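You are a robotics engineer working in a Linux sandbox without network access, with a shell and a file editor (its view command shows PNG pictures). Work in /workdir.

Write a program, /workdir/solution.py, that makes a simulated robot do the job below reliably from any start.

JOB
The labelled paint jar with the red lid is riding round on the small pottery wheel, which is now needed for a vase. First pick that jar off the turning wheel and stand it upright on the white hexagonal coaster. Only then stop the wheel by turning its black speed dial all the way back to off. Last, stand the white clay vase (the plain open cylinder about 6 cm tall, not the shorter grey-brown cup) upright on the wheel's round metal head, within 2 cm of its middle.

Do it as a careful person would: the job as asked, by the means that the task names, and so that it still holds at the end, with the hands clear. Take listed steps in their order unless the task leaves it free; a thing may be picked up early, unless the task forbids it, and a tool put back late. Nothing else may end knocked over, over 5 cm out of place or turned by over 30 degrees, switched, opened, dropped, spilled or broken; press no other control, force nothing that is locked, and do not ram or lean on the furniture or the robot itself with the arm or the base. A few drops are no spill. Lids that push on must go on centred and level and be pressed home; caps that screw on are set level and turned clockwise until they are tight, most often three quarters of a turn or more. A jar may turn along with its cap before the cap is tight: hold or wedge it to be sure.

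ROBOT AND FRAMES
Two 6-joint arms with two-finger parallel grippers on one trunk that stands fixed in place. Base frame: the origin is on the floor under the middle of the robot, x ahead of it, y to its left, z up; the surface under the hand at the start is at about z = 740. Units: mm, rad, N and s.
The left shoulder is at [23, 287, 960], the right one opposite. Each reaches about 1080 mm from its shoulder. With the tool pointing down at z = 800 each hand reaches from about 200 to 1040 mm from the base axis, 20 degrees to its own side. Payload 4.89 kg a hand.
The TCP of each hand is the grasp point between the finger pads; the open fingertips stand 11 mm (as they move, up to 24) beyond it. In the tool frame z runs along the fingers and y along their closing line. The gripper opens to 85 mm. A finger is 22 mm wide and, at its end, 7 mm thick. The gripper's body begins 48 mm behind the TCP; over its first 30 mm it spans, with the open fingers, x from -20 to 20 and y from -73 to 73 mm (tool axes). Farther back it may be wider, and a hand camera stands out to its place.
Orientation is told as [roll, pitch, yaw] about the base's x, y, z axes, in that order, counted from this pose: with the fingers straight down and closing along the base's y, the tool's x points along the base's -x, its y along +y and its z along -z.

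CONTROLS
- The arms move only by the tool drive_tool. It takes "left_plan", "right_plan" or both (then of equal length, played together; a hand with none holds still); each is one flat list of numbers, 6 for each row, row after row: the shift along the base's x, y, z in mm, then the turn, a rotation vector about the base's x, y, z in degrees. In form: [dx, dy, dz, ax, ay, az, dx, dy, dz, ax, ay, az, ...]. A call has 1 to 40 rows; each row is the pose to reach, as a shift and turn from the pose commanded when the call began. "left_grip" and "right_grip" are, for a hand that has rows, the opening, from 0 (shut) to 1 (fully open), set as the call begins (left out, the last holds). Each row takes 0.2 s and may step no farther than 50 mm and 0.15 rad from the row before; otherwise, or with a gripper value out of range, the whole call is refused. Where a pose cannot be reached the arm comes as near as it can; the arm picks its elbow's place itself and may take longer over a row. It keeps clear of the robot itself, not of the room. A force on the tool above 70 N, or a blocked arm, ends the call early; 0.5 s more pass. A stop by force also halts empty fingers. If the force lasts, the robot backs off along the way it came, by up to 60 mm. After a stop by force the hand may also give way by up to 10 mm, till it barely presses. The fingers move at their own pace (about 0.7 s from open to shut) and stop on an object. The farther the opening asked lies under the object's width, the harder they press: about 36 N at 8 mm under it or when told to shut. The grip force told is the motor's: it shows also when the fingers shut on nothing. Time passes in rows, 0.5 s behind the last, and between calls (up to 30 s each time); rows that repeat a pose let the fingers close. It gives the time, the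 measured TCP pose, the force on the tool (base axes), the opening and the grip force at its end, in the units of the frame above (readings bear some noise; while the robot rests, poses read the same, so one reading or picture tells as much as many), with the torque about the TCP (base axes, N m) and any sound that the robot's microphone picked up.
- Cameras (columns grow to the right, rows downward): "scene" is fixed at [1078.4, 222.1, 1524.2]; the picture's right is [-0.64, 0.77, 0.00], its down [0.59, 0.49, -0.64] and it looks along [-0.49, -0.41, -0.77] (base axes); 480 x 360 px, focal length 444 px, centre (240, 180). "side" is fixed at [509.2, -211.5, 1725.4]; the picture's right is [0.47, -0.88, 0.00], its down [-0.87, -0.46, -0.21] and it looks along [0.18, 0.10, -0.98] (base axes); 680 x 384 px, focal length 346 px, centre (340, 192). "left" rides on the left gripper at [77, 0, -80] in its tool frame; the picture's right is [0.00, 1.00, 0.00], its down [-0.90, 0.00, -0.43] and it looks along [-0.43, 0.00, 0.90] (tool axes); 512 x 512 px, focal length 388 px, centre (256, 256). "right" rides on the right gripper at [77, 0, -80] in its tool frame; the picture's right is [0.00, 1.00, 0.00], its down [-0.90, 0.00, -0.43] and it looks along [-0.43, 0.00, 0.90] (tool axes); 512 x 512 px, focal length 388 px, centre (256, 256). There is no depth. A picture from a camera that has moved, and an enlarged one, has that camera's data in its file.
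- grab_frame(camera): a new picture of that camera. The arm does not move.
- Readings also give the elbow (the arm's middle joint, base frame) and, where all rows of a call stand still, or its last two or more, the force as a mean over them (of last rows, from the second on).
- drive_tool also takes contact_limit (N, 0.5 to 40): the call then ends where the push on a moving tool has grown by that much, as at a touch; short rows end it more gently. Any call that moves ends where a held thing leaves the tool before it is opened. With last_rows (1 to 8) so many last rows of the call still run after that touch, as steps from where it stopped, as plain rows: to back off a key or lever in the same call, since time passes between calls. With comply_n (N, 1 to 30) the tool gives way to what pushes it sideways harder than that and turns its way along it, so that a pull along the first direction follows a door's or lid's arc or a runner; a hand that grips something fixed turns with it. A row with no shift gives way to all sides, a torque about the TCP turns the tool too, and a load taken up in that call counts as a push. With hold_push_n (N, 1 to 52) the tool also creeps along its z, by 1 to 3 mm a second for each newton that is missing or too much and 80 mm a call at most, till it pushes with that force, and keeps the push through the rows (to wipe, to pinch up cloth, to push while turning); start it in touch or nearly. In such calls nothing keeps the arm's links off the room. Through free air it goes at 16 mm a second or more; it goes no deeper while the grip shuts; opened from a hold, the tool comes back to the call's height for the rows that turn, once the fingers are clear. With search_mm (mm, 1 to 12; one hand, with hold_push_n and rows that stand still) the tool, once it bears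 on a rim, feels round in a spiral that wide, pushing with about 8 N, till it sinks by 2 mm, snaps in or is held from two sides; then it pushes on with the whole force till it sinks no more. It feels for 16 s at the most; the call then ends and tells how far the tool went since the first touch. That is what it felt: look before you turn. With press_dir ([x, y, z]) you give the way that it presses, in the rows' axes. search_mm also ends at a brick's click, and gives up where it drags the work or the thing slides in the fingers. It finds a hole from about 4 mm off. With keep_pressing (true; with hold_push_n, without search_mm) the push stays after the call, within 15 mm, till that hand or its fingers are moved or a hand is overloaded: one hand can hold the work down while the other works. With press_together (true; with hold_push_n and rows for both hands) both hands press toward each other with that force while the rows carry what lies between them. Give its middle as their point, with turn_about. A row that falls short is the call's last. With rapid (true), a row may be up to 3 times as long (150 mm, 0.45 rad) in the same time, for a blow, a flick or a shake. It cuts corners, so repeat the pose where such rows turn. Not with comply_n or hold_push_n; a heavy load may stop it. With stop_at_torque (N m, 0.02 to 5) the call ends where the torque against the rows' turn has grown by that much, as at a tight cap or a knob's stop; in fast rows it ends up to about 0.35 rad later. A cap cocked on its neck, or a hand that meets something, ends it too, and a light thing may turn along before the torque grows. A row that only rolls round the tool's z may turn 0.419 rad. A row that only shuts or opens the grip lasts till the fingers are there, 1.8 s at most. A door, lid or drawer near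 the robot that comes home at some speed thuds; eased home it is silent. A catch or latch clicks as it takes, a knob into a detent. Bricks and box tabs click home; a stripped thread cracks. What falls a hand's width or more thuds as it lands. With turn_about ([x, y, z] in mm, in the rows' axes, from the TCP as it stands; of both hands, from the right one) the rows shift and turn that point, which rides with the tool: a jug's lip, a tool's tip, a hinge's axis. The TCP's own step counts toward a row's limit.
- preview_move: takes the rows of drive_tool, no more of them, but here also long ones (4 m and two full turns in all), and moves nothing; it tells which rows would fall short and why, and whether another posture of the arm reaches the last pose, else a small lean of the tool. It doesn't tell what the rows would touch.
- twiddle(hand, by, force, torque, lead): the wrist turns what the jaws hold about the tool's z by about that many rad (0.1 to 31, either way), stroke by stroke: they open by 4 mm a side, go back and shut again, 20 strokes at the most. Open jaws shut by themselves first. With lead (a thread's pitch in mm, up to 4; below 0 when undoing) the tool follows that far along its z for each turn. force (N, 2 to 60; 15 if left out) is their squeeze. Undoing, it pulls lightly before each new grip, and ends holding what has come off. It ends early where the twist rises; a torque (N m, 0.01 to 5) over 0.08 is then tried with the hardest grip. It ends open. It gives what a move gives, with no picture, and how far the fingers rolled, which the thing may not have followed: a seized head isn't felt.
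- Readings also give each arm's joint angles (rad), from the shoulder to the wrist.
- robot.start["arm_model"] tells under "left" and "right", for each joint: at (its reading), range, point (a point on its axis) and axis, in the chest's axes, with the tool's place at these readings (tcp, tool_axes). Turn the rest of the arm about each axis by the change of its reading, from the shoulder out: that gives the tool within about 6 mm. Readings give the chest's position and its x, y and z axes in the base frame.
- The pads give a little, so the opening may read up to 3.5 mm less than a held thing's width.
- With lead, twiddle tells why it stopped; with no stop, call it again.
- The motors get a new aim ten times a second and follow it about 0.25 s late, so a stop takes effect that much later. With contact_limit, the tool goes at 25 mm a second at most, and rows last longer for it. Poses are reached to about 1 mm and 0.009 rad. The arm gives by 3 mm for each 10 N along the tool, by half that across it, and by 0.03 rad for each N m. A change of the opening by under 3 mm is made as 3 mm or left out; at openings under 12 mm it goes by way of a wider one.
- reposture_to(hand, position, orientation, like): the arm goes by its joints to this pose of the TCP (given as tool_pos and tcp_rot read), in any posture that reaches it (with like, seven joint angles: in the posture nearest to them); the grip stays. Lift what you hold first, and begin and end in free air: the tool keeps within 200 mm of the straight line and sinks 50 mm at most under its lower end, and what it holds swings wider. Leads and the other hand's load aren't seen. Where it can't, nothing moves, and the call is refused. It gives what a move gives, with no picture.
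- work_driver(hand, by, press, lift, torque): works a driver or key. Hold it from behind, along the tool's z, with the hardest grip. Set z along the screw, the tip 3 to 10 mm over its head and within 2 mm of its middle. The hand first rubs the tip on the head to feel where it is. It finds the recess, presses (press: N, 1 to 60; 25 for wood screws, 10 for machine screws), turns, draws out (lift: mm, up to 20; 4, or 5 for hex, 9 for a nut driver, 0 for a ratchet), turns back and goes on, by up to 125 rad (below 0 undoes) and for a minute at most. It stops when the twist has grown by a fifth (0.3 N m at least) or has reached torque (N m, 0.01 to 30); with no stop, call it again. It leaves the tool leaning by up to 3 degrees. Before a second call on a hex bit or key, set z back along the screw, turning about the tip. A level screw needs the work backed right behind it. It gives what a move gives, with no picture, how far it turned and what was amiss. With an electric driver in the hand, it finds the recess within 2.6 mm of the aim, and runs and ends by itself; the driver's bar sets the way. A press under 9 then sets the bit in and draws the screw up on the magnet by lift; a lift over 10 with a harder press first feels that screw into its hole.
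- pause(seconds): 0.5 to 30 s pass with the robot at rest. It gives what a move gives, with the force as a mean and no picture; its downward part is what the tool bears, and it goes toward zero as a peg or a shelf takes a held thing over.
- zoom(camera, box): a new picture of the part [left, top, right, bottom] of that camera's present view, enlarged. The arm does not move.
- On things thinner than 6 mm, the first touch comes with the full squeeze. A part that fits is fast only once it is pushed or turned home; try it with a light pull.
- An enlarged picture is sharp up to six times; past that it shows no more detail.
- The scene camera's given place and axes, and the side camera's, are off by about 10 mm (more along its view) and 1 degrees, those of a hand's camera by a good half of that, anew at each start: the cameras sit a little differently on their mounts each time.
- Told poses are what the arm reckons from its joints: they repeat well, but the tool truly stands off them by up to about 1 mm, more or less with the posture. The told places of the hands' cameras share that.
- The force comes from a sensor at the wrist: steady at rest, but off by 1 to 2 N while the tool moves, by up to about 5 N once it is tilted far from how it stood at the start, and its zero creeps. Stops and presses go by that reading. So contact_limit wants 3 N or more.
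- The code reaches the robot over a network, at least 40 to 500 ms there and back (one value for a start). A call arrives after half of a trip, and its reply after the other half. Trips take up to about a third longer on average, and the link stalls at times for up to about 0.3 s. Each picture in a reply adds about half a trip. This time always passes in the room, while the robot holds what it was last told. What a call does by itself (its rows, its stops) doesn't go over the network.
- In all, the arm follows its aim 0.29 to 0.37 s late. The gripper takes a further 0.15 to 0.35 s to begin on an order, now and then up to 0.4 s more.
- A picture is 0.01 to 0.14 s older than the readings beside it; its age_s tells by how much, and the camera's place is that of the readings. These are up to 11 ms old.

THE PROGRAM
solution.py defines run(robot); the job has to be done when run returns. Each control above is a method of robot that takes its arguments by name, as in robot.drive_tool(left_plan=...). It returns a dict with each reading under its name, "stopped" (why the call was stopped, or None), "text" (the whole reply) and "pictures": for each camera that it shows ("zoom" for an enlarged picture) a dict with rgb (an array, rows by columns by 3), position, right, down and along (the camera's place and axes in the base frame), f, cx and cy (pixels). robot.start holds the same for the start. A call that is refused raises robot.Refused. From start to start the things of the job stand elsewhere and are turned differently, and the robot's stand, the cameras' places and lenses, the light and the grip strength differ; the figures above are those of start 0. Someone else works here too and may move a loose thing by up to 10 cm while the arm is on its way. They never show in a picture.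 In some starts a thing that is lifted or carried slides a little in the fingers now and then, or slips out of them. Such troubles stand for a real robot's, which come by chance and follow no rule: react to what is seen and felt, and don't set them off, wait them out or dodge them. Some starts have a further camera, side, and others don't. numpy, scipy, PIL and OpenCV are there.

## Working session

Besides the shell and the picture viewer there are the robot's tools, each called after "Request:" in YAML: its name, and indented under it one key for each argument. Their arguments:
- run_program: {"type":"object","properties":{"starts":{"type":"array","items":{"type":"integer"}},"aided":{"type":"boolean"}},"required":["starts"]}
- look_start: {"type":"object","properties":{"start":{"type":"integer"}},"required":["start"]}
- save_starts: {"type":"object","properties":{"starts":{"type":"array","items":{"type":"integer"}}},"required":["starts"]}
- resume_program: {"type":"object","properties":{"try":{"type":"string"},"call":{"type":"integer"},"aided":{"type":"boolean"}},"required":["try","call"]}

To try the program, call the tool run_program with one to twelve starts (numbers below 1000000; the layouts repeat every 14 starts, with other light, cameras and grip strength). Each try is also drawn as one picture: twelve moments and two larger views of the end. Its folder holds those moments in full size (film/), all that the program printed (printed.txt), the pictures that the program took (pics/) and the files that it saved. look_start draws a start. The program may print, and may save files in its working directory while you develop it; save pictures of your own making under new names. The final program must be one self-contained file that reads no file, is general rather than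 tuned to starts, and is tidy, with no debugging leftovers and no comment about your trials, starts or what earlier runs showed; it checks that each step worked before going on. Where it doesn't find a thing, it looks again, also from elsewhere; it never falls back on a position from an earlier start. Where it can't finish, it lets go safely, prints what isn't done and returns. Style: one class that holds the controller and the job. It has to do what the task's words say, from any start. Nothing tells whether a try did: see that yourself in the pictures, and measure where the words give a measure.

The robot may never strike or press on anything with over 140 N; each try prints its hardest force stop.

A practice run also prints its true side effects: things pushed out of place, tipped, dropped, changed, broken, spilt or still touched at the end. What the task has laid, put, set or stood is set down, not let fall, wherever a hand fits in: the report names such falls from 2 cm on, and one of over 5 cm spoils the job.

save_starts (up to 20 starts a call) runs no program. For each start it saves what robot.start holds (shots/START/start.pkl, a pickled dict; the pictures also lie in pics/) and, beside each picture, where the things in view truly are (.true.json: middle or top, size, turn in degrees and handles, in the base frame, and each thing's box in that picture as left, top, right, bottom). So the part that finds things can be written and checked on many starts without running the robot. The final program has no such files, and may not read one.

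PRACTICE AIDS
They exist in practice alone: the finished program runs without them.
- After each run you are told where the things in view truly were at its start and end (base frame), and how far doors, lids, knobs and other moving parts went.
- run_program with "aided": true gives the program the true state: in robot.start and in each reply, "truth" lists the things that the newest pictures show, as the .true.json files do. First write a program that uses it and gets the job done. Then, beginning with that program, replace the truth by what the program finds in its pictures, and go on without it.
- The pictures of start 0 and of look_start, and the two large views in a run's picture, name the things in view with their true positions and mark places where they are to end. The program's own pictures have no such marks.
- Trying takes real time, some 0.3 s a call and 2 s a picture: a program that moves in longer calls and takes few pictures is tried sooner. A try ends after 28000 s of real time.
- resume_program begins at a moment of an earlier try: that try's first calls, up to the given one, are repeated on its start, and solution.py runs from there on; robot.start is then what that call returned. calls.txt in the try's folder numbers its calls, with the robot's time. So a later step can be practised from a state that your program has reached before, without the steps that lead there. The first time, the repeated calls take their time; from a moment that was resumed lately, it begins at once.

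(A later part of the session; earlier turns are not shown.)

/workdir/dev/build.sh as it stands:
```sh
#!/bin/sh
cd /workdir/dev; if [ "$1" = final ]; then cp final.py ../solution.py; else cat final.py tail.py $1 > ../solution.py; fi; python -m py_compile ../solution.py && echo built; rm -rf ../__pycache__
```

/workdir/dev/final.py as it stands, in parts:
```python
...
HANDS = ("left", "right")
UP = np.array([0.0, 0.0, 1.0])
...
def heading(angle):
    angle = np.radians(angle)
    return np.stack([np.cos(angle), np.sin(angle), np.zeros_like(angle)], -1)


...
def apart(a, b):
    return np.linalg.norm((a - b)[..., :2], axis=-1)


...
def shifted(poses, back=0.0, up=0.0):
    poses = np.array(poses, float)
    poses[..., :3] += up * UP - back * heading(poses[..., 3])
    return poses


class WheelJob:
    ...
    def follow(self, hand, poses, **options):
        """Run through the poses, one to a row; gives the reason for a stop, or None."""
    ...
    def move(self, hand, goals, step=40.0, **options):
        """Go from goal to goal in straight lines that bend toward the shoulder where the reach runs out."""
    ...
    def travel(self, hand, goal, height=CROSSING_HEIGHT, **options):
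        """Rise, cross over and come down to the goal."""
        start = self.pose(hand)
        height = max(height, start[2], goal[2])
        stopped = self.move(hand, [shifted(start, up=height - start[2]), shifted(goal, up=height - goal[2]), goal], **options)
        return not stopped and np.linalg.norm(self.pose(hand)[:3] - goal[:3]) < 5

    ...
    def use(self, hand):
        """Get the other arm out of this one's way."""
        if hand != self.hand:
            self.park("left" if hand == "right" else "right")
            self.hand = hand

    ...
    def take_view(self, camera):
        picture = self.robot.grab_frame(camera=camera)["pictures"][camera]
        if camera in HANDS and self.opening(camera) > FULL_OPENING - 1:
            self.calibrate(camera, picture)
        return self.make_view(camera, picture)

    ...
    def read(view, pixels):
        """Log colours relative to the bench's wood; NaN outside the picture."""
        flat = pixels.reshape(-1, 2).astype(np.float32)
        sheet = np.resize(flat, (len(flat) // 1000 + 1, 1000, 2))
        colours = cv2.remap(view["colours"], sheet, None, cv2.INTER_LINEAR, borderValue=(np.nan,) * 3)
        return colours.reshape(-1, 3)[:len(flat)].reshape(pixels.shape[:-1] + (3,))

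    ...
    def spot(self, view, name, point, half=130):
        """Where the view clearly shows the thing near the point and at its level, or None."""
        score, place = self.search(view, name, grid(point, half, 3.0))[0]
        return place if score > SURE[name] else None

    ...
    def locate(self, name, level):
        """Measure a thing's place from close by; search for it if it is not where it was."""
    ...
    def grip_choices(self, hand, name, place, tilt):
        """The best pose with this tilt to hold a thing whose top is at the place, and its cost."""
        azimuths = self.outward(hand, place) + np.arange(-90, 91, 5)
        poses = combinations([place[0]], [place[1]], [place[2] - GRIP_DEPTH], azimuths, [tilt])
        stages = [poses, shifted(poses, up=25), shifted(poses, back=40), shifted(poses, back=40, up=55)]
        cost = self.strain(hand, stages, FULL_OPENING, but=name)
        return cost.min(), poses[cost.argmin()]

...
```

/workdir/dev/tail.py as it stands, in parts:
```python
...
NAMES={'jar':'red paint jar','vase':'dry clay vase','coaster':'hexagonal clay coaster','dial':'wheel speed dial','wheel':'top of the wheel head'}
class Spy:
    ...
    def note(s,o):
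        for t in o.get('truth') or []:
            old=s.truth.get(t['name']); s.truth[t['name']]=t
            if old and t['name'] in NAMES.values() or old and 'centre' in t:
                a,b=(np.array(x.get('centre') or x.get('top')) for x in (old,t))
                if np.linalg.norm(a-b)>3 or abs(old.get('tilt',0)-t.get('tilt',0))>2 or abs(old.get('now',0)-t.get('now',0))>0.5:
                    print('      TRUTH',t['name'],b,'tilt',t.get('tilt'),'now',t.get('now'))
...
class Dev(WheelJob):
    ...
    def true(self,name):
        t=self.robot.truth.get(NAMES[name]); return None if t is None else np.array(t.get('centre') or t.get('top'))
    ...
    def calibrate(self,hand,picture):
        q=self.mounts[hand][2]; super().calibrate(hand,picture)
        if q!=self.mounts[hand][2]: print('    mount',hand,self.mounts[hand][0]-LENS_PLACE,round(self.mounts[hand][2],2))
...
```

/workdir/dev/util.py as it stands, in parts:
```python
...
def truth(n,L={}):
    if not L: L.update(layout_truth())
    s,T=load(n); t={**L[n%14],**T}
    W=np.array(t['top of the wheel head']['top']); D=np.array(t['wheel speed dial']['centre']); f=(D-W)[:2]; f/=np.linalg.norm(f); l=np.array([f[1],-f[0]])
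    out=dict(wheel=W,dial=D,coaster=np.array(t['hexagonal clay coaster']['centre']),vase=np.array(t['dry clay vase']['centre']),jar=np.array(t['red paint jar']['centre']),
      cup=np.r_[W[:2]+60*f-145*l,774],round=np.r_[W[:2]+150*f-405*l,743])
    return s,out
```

```bash
cd /workdir/runs/006_start2; cut -c1-260 printed.txt | head -190
```

```text
    mount left [-7.9  2.4  4.7] 0.96
    mount right [4.1 3.7 2.2] 0.97
find vase 803.0
  #1 grab_frame {'camera': 'scene'}
      TRUTH red paint jar [710. 568. 872.] tilt 0 now None
      TRUTH red paint jar lid [710. 568. 899.] tilt 0 now None
      TRUTH wheel head [700. 580. 838.] tilt None now 3290.3
    search vase z 803 [(0.99, [514.6, 616.1]), (0.73, [614.0, 659.5]), (0.59, [641.7, 607.1])] err [25.6  8.1]
  #2 grab_frame {'camera': 'side'}
      TRUTH red paint jar [685. 578. 872.] tilt 0 now None
      TRUTH red paint jar lid [685. 578. 899.] tilt 0 now None
      TRUTH wheel head [700. 580. 838.] tilt None now 3527.9
    search vase z 803 [(0.84, [471.0, 608.0]), (0.83, [1.6, 428.5]), (0.67, [96.4, 311.4])] err [-18.   0.]
park right
  #3 t=7.2 r rows=17 {'right_grip': 1.0} -> [ 419.6 -479.8 1090.2    0.     0. ] F [-0.3  0.3 -0.2] T [-0.01, -0.05, 0.0] open 85.0 0.1  
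      TRUTH red paint jar [692. 566. 872.] tilt 0 now None
      TRUTH red paint jar lid [692. 566. 899.] tilt 0 now None
      TRUTH wheel head [700. 580. 838.] tilt None now 5381.9
  #4 t=10.1 l rows=10 {'left_grip': 1.0} -> [ 537.   633.7 1030.    39.1  -13. ] F [ 0.3 -0.1  0.6] T [0.01, 0.02, 0.02] open 85.0 0.0  
      TRUTH red paint jar [684. 578. 872.] tilt 0 now None
      TRUTH red paint jar lid [684. 578. 899.] tilt 0 now None
      TRUTH wheel head [700. 580. 838.] tilt None now 6407.9
  #5 pause {'seconds': 0.5}
      TRUTH red paint jar [693. 566. 872.] tilt 0 now None
      TRUTH red paint jar lid [693. 566. 899.] tilt 0 now None
      TRUTH wheel head [700. 580. 838.] tilt None now 6825.5
  #6 grab_frame {'camera': 'left'}
      TRUTH red paint jar [708. 566. 872.] tilt 0 now None
      TRUTH red paint jar lid [708. 566. 899.] tilt 0 now None
      TRUTH wheel head [700. 580. 838.] tilt None now 6879.5
    search vase z 803 [(1.0, [489.3, 608.0]), (0.38, [537.1, 747.3])] err [0.3 0. ]
  = find [489.3 608.  803. ]
find coaster 747.0
  #7 grab_frame {'camera': 'scene'}
      TRUTH red paint jar [709. 593. 872.] tilt 0 now None
      TRUTH red paint jar lid [709. 593. 899.] tilt 0 now None
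      TRUTH wheel head [700. 580. 838.] tilt None now 6998.3
    search coaster z 747 [(0.99, [349.2, 320.1]), (0.66, [570.4, 183.1]), (0.65, [839.2, 597.1])] err [25.2  8.1]
  #8 grab_frame {'camera': 'side'}
      TRUTH red paint jar [705. 565. 872.] tilt 0 now None
      TRUTH red paint jar lid [705. 565. 899.] tilt 0 now None
      TRUTH wheel head [700. 580. 838.] tilt None now 7588.7
    search coaster z 747 [(0.99, [308.2, 312.4]), (0.82, [534.8, 175.4]), (0.68, [536.5, 428.0])] err [-15.8   0.4]
  #9 t=18.6 l rows=12 {'left_grip': 1.0} -> [ 331.4  315.6 1029.8    6.2  -12.9] F [0.5 0.5 0.3] T [-0.07, 0.05, 0.01] open 85.0 0.1  
      TRUTH red paint jar [714. 587. 872.] tilt 0 now None
  #10 pause {'seconds': 0.5}
      TRUTH red paint jar [703. 595. 872.] tilt 0 now None
  #11 grab_frame {'camera': 'left'}
      TRUTH red paint jar [691. 593. 872.] tilt 0 now None
    search coaster z 747 [(1.0, [324.7, 311.5]), (0.55, [200.3, 249.6])] err [ 0.7 -0.5]
  = find [324.7 311.5 747. ]
find wheel 842.0
  #12 grab_frame {'camera': 'scene'}
      TRUTH red paint jar [709. 567. 872.] tilt 0 now None
    search jar z 905 [(0.94, [730.9, 576.9]), (0.5, [741.6, 541.3]), (0.21, [825.5, 604.4])] err [21.9  9.9]
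  #13 grab_frame {'camera': 'side'}
      TRUTH red paint jar [686. 573. 872.] tilt 0 now None
    search jar z 905 [(0.99, [666.8, 575.6]), (0.39, [909.0, 81.4]), (0.28, [646.4, 544.6])] err [-19.2   2.6]
  #14 t=25.5 l rows=14 {'left_grip': 1.0} -> [ 695.9  590.3 1030.    26.4  -13.3] F [-0.5 -0.6  0. ] T [0.06, -0.09, 0.0] open 85.0 0.1  
      TRUTH red paint jar [716. 578. 872.] tilt 0 now None
      TRUTH red paint jar lid [716. 578. 899.] tilt 0 now None
      TRUTH wheel head [700. 580. 838.] tilt None now 11973.5
  #15 pause {'seconds': 0.5}
      TRUTH red paint jar [711. 591. 872.] tilt 0 now None
      TRUTH red paint jar lid [711. 591. 899.] tilt 0 now None
      TRUTH wheel head [700. 580. 838.] tilt None now 12387.5
  #16 grab_frame {'camera': 'left'}
      TRUTH red paint jar [698. 596. 872.] tilt 0 now None
      TRUTH red paint jar lid [698. 596. 899.] tilt 0 now None
      TRUTH wheel head [700. 580. 838.] tilt None now 12437.9
    search wheel z 842 [(0.98, [700.9, 579.5]), (0.45, [795.9, 673.8])] err [ 0.9 -0.5]
  = find [700.9 579.5 842. ]
read_dial
  #17 t=29.7 l rows=9 {'left_grip': 1.0} -> [627.7 521.1 980.6  38.6   7.1] F [ 0.3 -0.1  0.4] T [0.01, 0.06, 0.0] open 85.0 0.0  
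      TRUTH red paint jar [709. 593. 872.] tilt 0 now None
      TRUTH red paint jar lid [709. 593. 899.] tilt 0 now None
      TRUTH wheel head [700. 580. 838.] tilt None now 13478.3
  #18 pause {'seconds': 0.5}
      TRUTH red paint jar [685. 584. 872.] tilt 0 now None
      TRUTH red paint jar lid [685. 584. 899.] tilt 0 now None
      TRUTH wheel head [700. 580. 838.] tilt None now 13946.3
  #19 grab_frame {'camera': 'left'}
      TRUTH red paint jar [687. 571. 872.] tilt 0 now None
      TRUTH red paint jar lid [687. 571. 899.] tilt 0 now None
      TRUTH wheel head [700. 580. 838.] tilt None now 13996.7
    search dial z 792 [(0.98, [596.0, 579.9]), (0.64, [680.6, 677.8])] err [ 1.  -0.1]
  #20 zoom {'camera': 'left', 'box': [296, 103, 408, 215]}
      TRUTH red paint jar [712. 569. 872.] tilt 0 now None
      TRUTH red paint jar lid [712. 569. 899.] tilt 0 now None
      TRUTH wheel head [700. 580. 838.] tilt None now 14097.5
    search dial z 792 [(0.98, [595.6, 579.8]), (0.98, [595.6, 579.8])] err [ 0.6 -0.2]
    pointer to turn 60.1 clarity 1.24
  = read_dial 60.12664765311882
move_jar
locate wheel 842.0
  #21 t=34.0 l rows=8 {'left_grip': 1.0} -> [735.2 596.5 951.6  25.6 -13.1] F [ 0.2 -0.2  0.4] T [0.02, 0.01, 0.02] open 85.0 0.0  
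      TRUTH red paint jar [685. 585. 872.] tilt 0 now None
      TRUTH red paint jar lid [685. 585. 899.] tilt 0 now None
      TRUTH wheel head [700. 580. 838.] tilt None now 15022.7
  #22 pause {'seconds': 0.5}
      TRUTH red paint jar [687. 571. 872.] tilt 0 now None
      TRUTH red paint jar lid [687. 571. 899.] tilt 0 now None
      TRUTH wheel head [700. 580. 838.] tilt None now 15433.1
  #23 grab_frame {'camera': 'left'}
      TRUTH red paint jar [698. 564. 872.] tilt 0 now None
      TRUTH red paint jar lid [698. 564. 899.] tilt 0 now None
      TRUTH wheel head [700. 580. 838.] tilt None now 15483.5
    search wheel z 842 [(0.98, [700.9, 579.7]), (0.55, [807.8, 600.6])] err [ 0.9 -0.3]
  = locate [700.9 579.7 842. ]
plan_transfer jar [700.9 579.7 905.4] [324.7 311.5 810.4]
  = plan_transfer ('left', array([700.9, 579.7, 882.4,  25.7,   0. ]))
pick jar left [700.9 579.7 882.4  25.7   0. ] True
  #24 t=38.8 l rows=8 {'left_grip': 1.0} -> [665.  562.  937.1  25.6  -0.1] F [ 0.  -0.1  0.4] T [0.02, 0.0, 0.0] open 85.0 0.0  
      TRUTH red paint jar [698. 596. 872.] tilt 0 now None
      TRUTH red paint jar lid [698. 596. 899.] tilt 0 now None
      TRUTH wheel head [700. 580. 838.] tilt None now 16757.9
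  #25 t=44.1 l rows=22 {'contact_limit': 8} -> [701.2 579.8 882.9  25.6   0.3] F [-0.7  0.  -0.1] T [0.0, -0.1, -0.02] open 85.0 0.1  
      TRUTH red paint jar [685. 579. 872.] tilt 0 now None
      TRUTH red paint jar lid [685. 579. 899.] tilt 0 now None
      TRUTH wheel head [700. 580. 838.] tilt None now 18647.5
  #26 t=45.5 l rows=3 {'left_grip': 0.95} -> [701.2 579.8 882.9  25.6   0.3] F [-1.1  0.   0. ] T [0.0, -0.15, 0.0] open 81.1 0.4  
      TRUTH red paint jar [697. 594. 872.] tilt 0 now None
      TRUTH red paint jar lid [697. 594. 899.] tilt 0 now None
      TRUTH wheel head [700. 580. 838.] tilt None now 19167.0
  #27 t=47.2 l rows=3 {'left_grip': 0.91} -> [701.2 579.8 882.9  25.6   0.3] F [-0.8  0.1 -0.1] T [-0.01, -0.11, 0.0] open 77.2 0.0  
      TRUTH red paint jar [693. 589. 872.] tilt 0 now None
      TRUTH red paint jar lid [693. 589. 899.] tilt 0 now None
      TRUTH wheel head [700. 580. 838.] tilt None now 19762.8
  #28 t=49.0 l rows=3 {'left_grip': 0.86} -> [701.2 579.8 882.9  25.6   0.3] F [-0.5  0.  -0.2] T [0.0, -0.09, 0.0] open 73.3 0.2  
      TRUTH red paint jar [708. 584. 872.] tilt 0 now None
      TRUTH red paint jar lid [708. 584. 899.] tilt 0 now None
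      TRUTH wheel head [700. 580. 838.] tilt None now 20425.8
  #29 t=50.7 l rows=3 {'left_grip': 0.81} -> [701.2 579.9 882.9  25.6   0.3] F [-0.3  0.2 -0.1] T [-0.04, -0.05, 0.0] open 69.0 0.0  
      TRUTH red paint jar [696. 574. 872.] tilt 0 now None
      TRUTH red paint jar lid [696. 574. 899.] tilt 0 now None
      TRUTH wheel head [700. 580. 838.] tilt None now 21016.4
  #30 t=52.5 l rows=3 {'left_grip': 0.76} -> [701.2 579.8 882.9  25.6   0.3] F [-0.6  0.1 -0.1] T [-0.02, -0.09, 0.0] open 65.5 0.0  
      TRUTH red paint jar [698. 585. 872.] tilt 0 now None
      TRUTH red paint jar lid [698. 585. 899.] tilt 0 now None
      TRUTH wheel head [700. 580. 838.] tilt None now 21671.7
  #31 t=54.3 l rows=3 {'left_grip': 0.72} -> [701.2 579.8 882.9  25.6   0.3] F [-1.3 -0.1  0.4] T [0.01, -0.1, 0.04] open 61.6 0.0  
      TRUTH red paint jar [718. 632. 872.] tilt 0 now None
      TRUTH wheel head [700. 580. 838.] tilt None now 22337.2
      TRUTH red paint jar lid [718. 633. 899.] tilt 0 now None
  #32 t=56.0 l rows=3 {'left_grip': 0.67} -> [701.2 579.8 882.9  25.6   0.3] F [-0.5  0.  -0.2] T [-0.01, -0.07, -0.01] open 57.7 0.3  
      TRUTH red paint jar [615. 774. 785.] tilt 90 now None
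      TRUTH wheel head [700. 580. 838.] tilt None now 22934.8
  #33 t=58.0 l rows=3 {'left_grip': 0.49} -> [701.2 579.8 882.9  25.6   0.3] F [-0.6  0.1 -0.2] T [-0.01, -0.08, -0.01] open 42.5 0.1  
      TRUTH wheel head [700. 580. 838.] tilt None now 23659.1
  #34 t=59.8 l rows=2 {'left_grip': 1.0} -> [701.2 579.8 882.9  25.6   0.3] F [-0.6  0.   0. ] T [0.0, -0.09, -0.01] open 84.6 0.0  
      TRUTH wheel head [700. 580. 838.] tilt None now 24317.9
  #35 t=61.7 l rows=5 {} -> [678.8 568.5 942.2  25.6   0.3] F [ 0.3  0.  -0.7] T [0.0, 0.05, -0.01] open 84.6 0.0  
      TRUTH wheel head [700. 580. 838.] tilt None now 24994.7
      TRUTH red paint jar lid [604. 799. 785.] tilt 90 now None
  = pick False
plan_transfer jar [700.9 579.7 905.4] [324.7 311.5 810.4]
  = plan_transfer ('left', array([700.9, 579.7, 882.4,  25.7,   0. ]))
pick jar left [700.9 579.7 882.4  25.7   0. ] True
  #36 t=64.7 l rows=7 {'left_grip': 1.0} -> [664.9 562.8 938.1  25.6  -0.1] F [-0.4  0.2  0.3] T [-0.04, -0.06, 0.01] open 84.6 0.0  
      TRUTH wheel head [700. 580. 838.] tilt None now 26074.7
  #37 t=70.2 l rows=23 {'contact_limit': 8} -> [701.  579.6 882.2  25.6  -0.2] F [-0.4 -0.5  0. ] T [0.05, -0.06, 0.0] open 84.6 0.2  
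      TRUTH wheel head [700. 580. 838.] tilt None now 28047.5
  #38 t=71.6 l rows=3 {'left_grip': 0.95} -> [700.9 579.6 882.2  25.6  -0.1] F [-0.4 -0.6  0. ] T [0.07, -0.06, 0.0] open 81.5 0.0  
      TRUTH wheel head [700. 580. 838.] tilt None now 28558.7
  #39 t=73.5 l rows=3 {'left_grip': 0.91} -> [700.9 579.6 882.2  25.6  -0.1] F [-0.5 -0.7  0. ] T [0.09, -0.06, 0.0] open 77.6 0.0  
      TRUTH wheel head [700. 580. 838.] tilt None now 29231.9
  #40 t=75.3 l rows=3 {'left_grip': 0.86} -> [700.9 579.6 882.2  25.6  -0.1] F [-0.4 -0.5  0.2] T [0.06, -0.06, 0.0] open 73.7 0.1  
      TRUTH wheel head [700. 580. 838.] tilt None now 29887.1
  #41 t=77.1 l rows=3 {'left_grip': 0.81} -> [700.9 579.6 882.2  25.6  -0.1] F [-0.4 -0.5  0. ] T [0.06, -0.05, 0.0] open 68.6 0.1  
      TRUTH wheel head [700. 580. 838.] tilt None now 30549.5
  #42 t=78.6 l rows=3 {'left_grip': 0.76} -> [700.9 579.6 882.2  25.6  -0.1] F [-0.6 -0.5  0.1] T [0.06, -0.08, 0.01] open 64.7 0.0  
      TRUTH wheel head [700. 580. 838.] tilt None now 31064.3
  #43 t=80.0 l rows=3 {'left_grip': 0.72} -> [700.9 579.6 882.2  25.6  -0.1] F [-0.5 -0.4  0.2] T [0.05, -0.07, 0.0] open 60.8 0.1  
      TRUTH wheel head [700. 580. 838.] tilt None now 31582.7
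  #44 t=81.5 l rows=3 {'left_grip': 0.67} -> [700.9 579.6 882.2  25.6  -0.1] F [-0.6 -0.7  0.2] T [0.08, -0.07, 0.0] open 56.9 0.0  
      TRUTH wheel head [700. 580. 838.] tilt None now 32101.1
  #45 t=83.3 l rows=3 {'left_grip': 0.49} -> [700.9 579.6 882.2  25.6  -0.1] F [-0.5 -0.5  0.1] T [0.07, -0.06, 0.0] open 41.7 0.1  
      TRUTH wheel head [700. 580. 838.] tilt None now 32759.9
  #46 t=85.1 l rows=2 {'left_grip': 1.0} -> [700.9 579.6 882.2  25.6  -0.1] F [-0.5 -0.4  0.1] T [0.05, -0.07, 0.0] open 84.6 0.0  
      TRUTH wheel head [700. 580. 838.] tilt None now 33425.9
  #47 t=87.0 l rows=5 {} -> [678.8 568.9 941.8  25.6  -0.1] F [-0.1  0.1 -0.4] T [-0.03, -0.01, -0.02] open 84.6 0.0  
      TRUTH wheel head [700. 580. 838.] tilt None now 34099.1
  = pick False
plan_transfer jar [700.9 579.7 905.4] [324.7 311.5 810.4]
  = plan_transfer ('left', array([700.9, 579.7, 882.4,  25.7,   0. ]))
pick jar left [700.9 579.7 882.4  25.7   0. ] True
  #48 t=89.9 l rows=7 {'left_grip': 1.0} -> [664.  562.6 937.8  26.1   0.3] F [-0.2 -0.2  0.5] T [0.01, -0.04, -0.01] open 84.6 0.1  
      TRUTH wheel head [700. 580. 838.] tilt None now 35157.5
  #49 t=95.4 l rows=23 {'contact_limit': 8} -> [701.3 579.7 882.3  25.6  -0.3] F [-0.7 -0.3  0.1] T [0.02, -0.11, 0.0] open 84.6 0.0  
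      TRUTH wheel head [700. 580. 838.] tilt None now 37115.9
```

View /workdir/runs/006_start2/film.png

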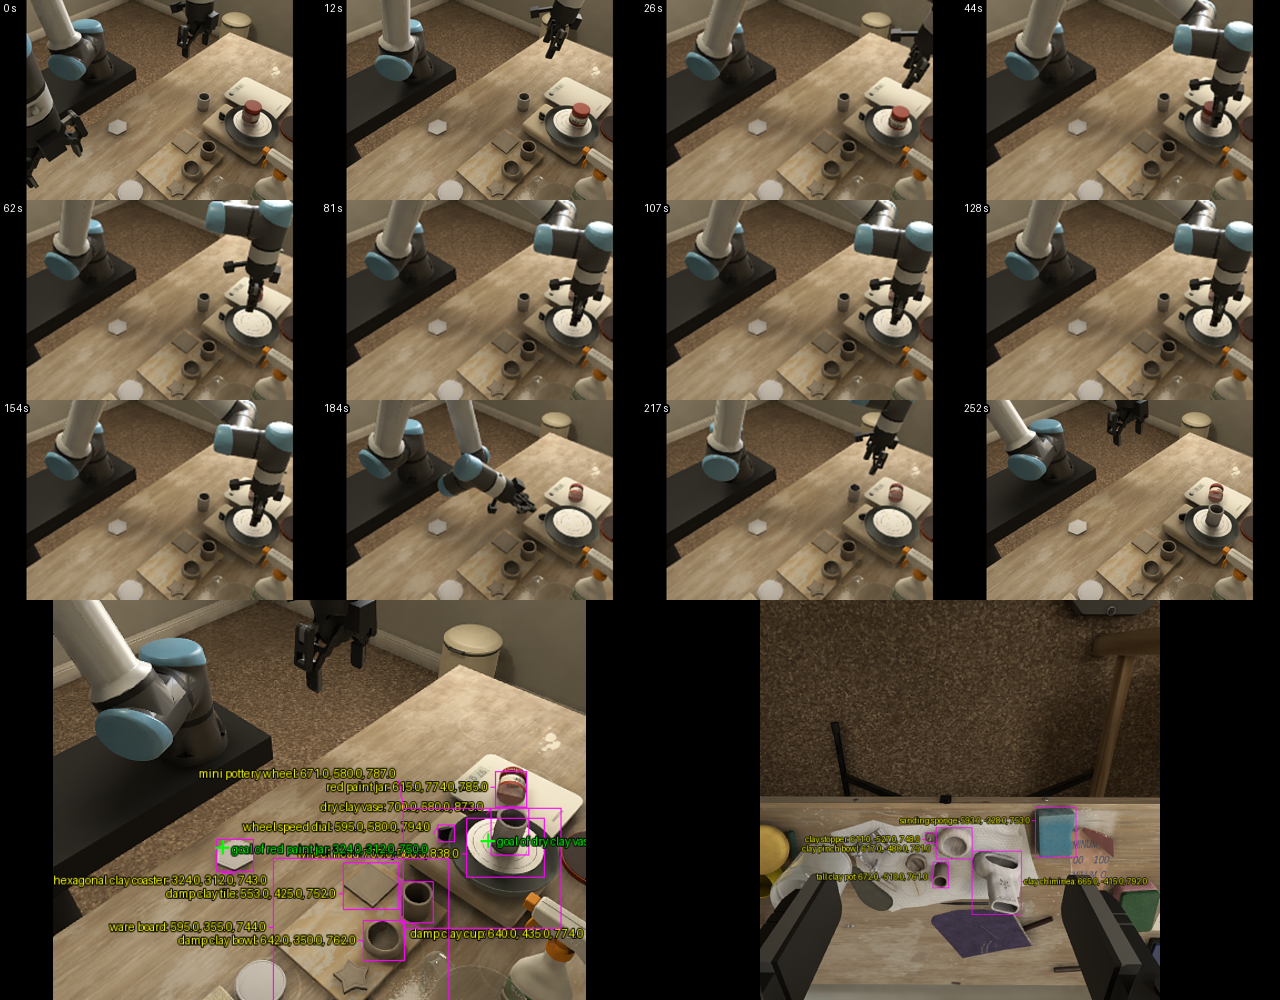

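```bash
cd /workdir/runs/006_start2; grep -v "wheel head" printed.txt | sed -n '/^stop_wheel/,/^plan_transfer vase/p' | cut -c1-330; ls; ls film pics | head -40
```

```text
stop_wheel
read_dial
  #84 t=163.9 l rows=8 {'left_grip': 1.0} -> [560.9 579.7 979.4  -0.1   6.8] F [0.3 0.1 0. ] T [-0.03, 0.07, -0.02] open 85.0 0.1  
  #85 pause {'seconds': 0.5}
  #86 grab_frame {'camera': 'left'}
    search dial z 792 [(0.98, [595.6, 579.4]), (0.48, [765.3, 669.4])] err [ 0.6 -0.6]
  #87 zoom {'camera': 'left', 'box': [197, 136, 309, 248]}
    search dial z 792 [(0.98, [595.5, 579.5]), (0.98, [595.3, 579.2])] err [ 0.5 -0.5]
    pointer to turn 60.6 clarity 1.42
  = read_dial 60.55174512719702
  #88 t=168.9 l rows=12 {'left_grip': 0.28} -> [542.3 579.7 860.6   0.1  47.5] F [0.  0.8 0.9] T [-0.09, 0.21, -0.14] open 23.8 0.0  
  #89 t=172.8 l rows=15 {'contact_limit': 6} -> [572.8 579.5 820.3  -0.4  47.5] F [-0.4  0.6  0.3] T [-0.08, 0.12, -0.12] open 23.8 0.0  
  #90 t=174.8 l rows=3 {'left_grip': 0.0} -> [572.4 580.1 820.2  -0.8  47.4] F [-0.6  3.3  0.8] T [-0.13, 0.25, -0.08] open 8.2 20.7  
  #91 t=178.4 l rows=14 {'stop_at_torque': 0.3} -> [581.  561.6 820.3  51.6  47.6] F [-1.5  4.5  1.2] T [-0.25, 0.22, 0.0] open 8.2 20.8  
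      TRUTH wheel speed dial [595. 580. 794.] tilt None now 8.5
  #92 t=179.7 l rows=19 {'stop_at_torque': 0.1} -> [581.2 561.4 820.3  52.5  47.7] F [0.2 1.2 0.5] T [-0.14, 0.1, -0.05] open 8.2 21.0 stopped in row 3 (left hand): the torque grew by the amount asked; the commanded pose is now the measured one 
      TRUTH wheel speed dial [595. 580. 794.] tilt None now 7.5
  #93 t=181.7 l rows=2 {'left_grip': 0.18} -> [581.1 561.4 820.2  52.4  47.7] F [0.4 0.5 0.5] T [-0.11, 0.12, -0.06] open 14.8 0.1  heard: click
      TRUTH wheel speed dial [595. 580. 794.] tilt None now 0.1
  #94 t=184.0 l rows=7 {} -> [560.3 534.2 855.   52.4  47.7] F [0.7 0.3 0.3] T [-0.07, 0.17, -0.05] open 14.8 0.1  
read_dial
  #95 t=188.0 l rows=16 {'left_grip': 1.0} -> [561.2 578.9 980.8  -0.1   6.9] F [-0.1 -0.3  0. ] T [0.03, 0.0, -0.01] open 85.0 0.1  
  #96 pause {'seconds': 0.5}
  #97 grab_frame {'camera': 'left'}
    search dial z 792 [(0.97, [595.7, 579.5]), (0.46, [766.1, 669.9])] err [ 0.7 -0.5]
  #98 zoom {'camera': 'left', 'box': [199, 134, 310, 246]}
    search dial z 792 [(0.98, [595.7, 579.4]), (0.98, [595.5, 579.2])] err [ 0.7 -0.6]
    pointer to turn 1.5 clarity 1.39
  = read_dial 1.4560105812487336
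move_vase
locate vase 803.0
  #99 t=192.8 l rows=11 {'left_grip': 1.0} -> [518.7 633.7 912.2  40.3 -13.1] F [-0.2  0.1  0.6] T [0.0, -0.06, 0.03] open 85.0 0.1  
  #100 pause {'seconds': 0.5}
  #101 grab_frame {'camera': 'left'}
    search vase z 803 [(1.0, [488.7, 608.4]), (0.36, [610.5, 707.7])] err [-0.3  0.4]
  = locate [488.7 608.4 803. ]
plan_transfer vase [488.7 608.4 803. ] [700.9 579.7 905. ]
calls.txt
film
film.png
pics
printed.txt
solution.py
views.pkl
film:
00_0s.png
01_12s.png
02_26s.png
03_44s.png
04_62s.png
05_81s.png
06_107s.png
07_128s.png
08_154s.png
09_184s.png
10_217s.png
11_252s.png

pics:
000_left.json
000_left.png
000_right.json
000_right.png
000_scene.json
000_scene.png
000_side.json
000_side.png
001_scene.json
001_scene.png
002_side.json
002_side.png
007_left.json
007_left.png
008_scene.json
008_scene.png
009_side.json
009_side.png
013_left.json
013_left.png
014_scene.json
014_scene.png
015_side.json
015_side.png
019_left.json
```

```bash
cd /workdir/dev; cat > sim2d.py <<'E'
import numpy as np
# quasi-static jar on a spinning head between two flat pads (window +-win in x)
def run(r0,ph,sched,mu,k,e,win,u=60,w=2*np.pi,R=27):
    p=np.array([r0*np.cos(ph),r0*np.sin(ph)]); g=np.full_like(ph,85.); dt=0.002; lost=np.zeros(len(ph),bool); done=lost.copy(); out=np.zeros(len(ph))
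    for goal,T in sched:
        for i in range(int(T/dt)):
            g=np.maximum(goal,g-2*u*dt); c,s=np.cos(w*dt),np.sin(w*dt); p=np.array([c*p[0]-s*p[1],s*p[0]+c*p[1]])
            for sg in (1,-1):
                pen=np.maximum(sg*(p[1]-e)-(g/2-R),0)
                p[0]+=sg*np.minimum(mu*pen,dt*w*(R+sg*p[1])/k); p[1]-=sg*pen
                lost|=(pen>0)&(np.abs(p[0])>win)&~done
            new=(g<=2*R)&~done; out[new]=p[0][new]; done|=new
    return lost.mean(),np.abs(out[~lost]).max() if (~lost).any() else 0,np.median(np.abs(out))
ph=np.linspace(0,2*np.pi,180,endpoint=False)
for name,steps in [('direct',[]),('to79',[82,79]),('to73',[82,79,76,73]),('to70',[82,79,76,73,70]),('to67',[82,79,76,73,70,67]),('to64',[82,79,76,73,70,67,64])]:
    line=f'{name:7}'
    for mu,k in [(1,2),(1,3.25),(1.3,2)]:
        for e in (0.5,2.5):
            l,m,md=run(15.6,ph,[(s,1.3) for s in steps]+[(40,.5)],mu,k,e,20); line+=f' | mu{mu} k{k} e{e}: {l:.2f} {m:4.1f} {md:4.1f}'
    print(line)
E
python sim2d.py
```

```text
direct  | mu1 k2 e0.5: 0.64 20.0 21.5 | mu1 k2 e2.5: 0.51 19.8 19.9 | mu1 k3.25 e0.5: 0.00 18.9 16.4 | mu1 k3.25 e2.5: 0.18 19.9 15.9 | mu1.3 k2 e0.5: 0.70 19.9 21.7 | mu1.3 k2 e2.5: 0.52 19.8 20.0
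to79    | mu1 k2 e0.5: 0.00 19.4 16.3 | mu1 k2 e2.5: 0.00 19.6 12.3 | mu1 k3.25 e0.5: 0.00 14.9 12.9 | mu1 k3.25 e2.5: 0.00 14.6 10.5 | mu1.3 k2 e0.5: 0.00 19.5 16.7 | mu1.3 k2 e2.5: 0.84 12.3 132.1
to73    | mu1 k2 e0.5: 0.00 15.1 12.0 | mu1 k2 e2.5: 0.00 15.0  7.7 | mu1 k3.25 e0.5: 0.00 11.5  9.6 | mu1 k3.25 e2.5: 0.00 11.2  6.5 | mu1.3 k2 e0.5: 0.00 15.2 12.4 | mu1.3 k2 e2.5: 0.84 15.2 286.3
to70    | mu1 k2 e0.5: 0.00 12.7 10.0 | mu1 k2 e2.5: 0.00 12.6  5.4 | mu1 k3.25 e0.5: 0.00  9.7  8.0 | mu1 k3.25 e2.5: 0.00  9.3  4.7 | mu1.3 k2 e0.5: 0.00 12.9 10.8 | mu1.3 k2 e2.5: 1.00  0.0 372.3
to67    | mu1 k2 e0.5: 0.00 10.5  8.1 | mu1 k2 e2.5: 0.00 10.2  3.0 | mu1 k3.25 e0.5: 0.00  8.0  6.4 | mu1 k3.25 e2.5: 0.00  7.6  2.9 | mu1.3 k2 e0.5: 0.00 10.7  7.9 | mu1.3 k2 e2.5: 1.00  0.0 464.6
to64    | mu1 k2 e0.5: 0.00  8.0  5.5 | mu1 k2 e2.5: 0.96 18.2 42.7 | mu1 k3.25 e0.5: 0.00  6.2  4.8 | mu1 k3.25 e2.5: 0.93 20.0 28.2 | mu1.3 k2 e0.5: 0.58  7.3 63.5 | mu1.3 k2 e2.5: 1.00  0.0 562.6
```

```bash
cd /workdir/dev; python - <<'E'
s=open('tail.py').read()
s=s.replace("if old and t['name'] in NAMES.values() or old and 'centre' in t:","if old and t['name'] not in ('wheel head','red paint jar lid') and ('centre' in t or 'top' in t):")
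s=s.replace("                if np.linalg.norm(a-b)>3 or","                W=s.truth.get('top of the wheel head')\n                if t['name']=='red paint jar' and W and abs(b[2]-872)<2 and t.get('tilt',0)<2:\n                    ra,rb=(apart(x,np.array(W['top'])) for x in (a,b))\n                    if abs(ra-rb)>1.5 or rb<13: print(f'      TRUTH orbit {rb:.1f}')\n                elif np.linalg.norm(a-b)>3 or")
open('tail.py','w').write(s)
E
cat > exp1.py <<'E'

def run(robot):
    j=Dev(Spy(robot))
    for h in HANDS: j.calibrate(h,robot.start['pictures'][h])
    j.places['wheel']=j.true('wheel').astype(float)
    W=j.locate('wheel',842.)
    top=W+63.4*UP
    c,hand,pose=min(((c,h,p) for h in HANDS for t in (30,35,40,45,50) for c,p in [j.grip_choices(h,'jar',top,t)]),key=lambda a:a[0])
    j.use(hand); j.travel(hand,shifted(pose,back=40,up=55),opening=85); j.state=j.robot.pause(seconds=.5)
    W2=j.spot(j.take_view(hand),'wheel',W,10); side=heading(pose[3]+90)
    print('RESULT tilt',pose[4],'lateral err first',(W-j.true('wheel'))@side,'hover',None if W2 is None else (W2-j.true('wheel'))@side)
    if W2 is not None: pose[:3]+=((W2-W)@side)*side
    j.move(hand,[shifted(pose,back=40),pose],step=5,contact_limit=8)
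    def r(): return round(float(apart(j.true('jar'),j.true('wheel'))),1)
    out=[r()]
    def at(y0): return pose+np.outer(15.5-y0,np.r_[side,0,0])
    j.follow(hand,at(np.r_[np.geomspace(15.5,6,36),[6]*4])); out.append(r())
    for y in (5,4,3,2,1,0):
        j.follow(hand,at(np.r_[np.linspace(y+1,y,12),[y]*4])); out.append(r())
        if r()>20: break
    print('RESULT radii at y0=15.5,6,5,4,3,2,1,0:',out)
E
./build.sh exp1.py
```

```text
built
```

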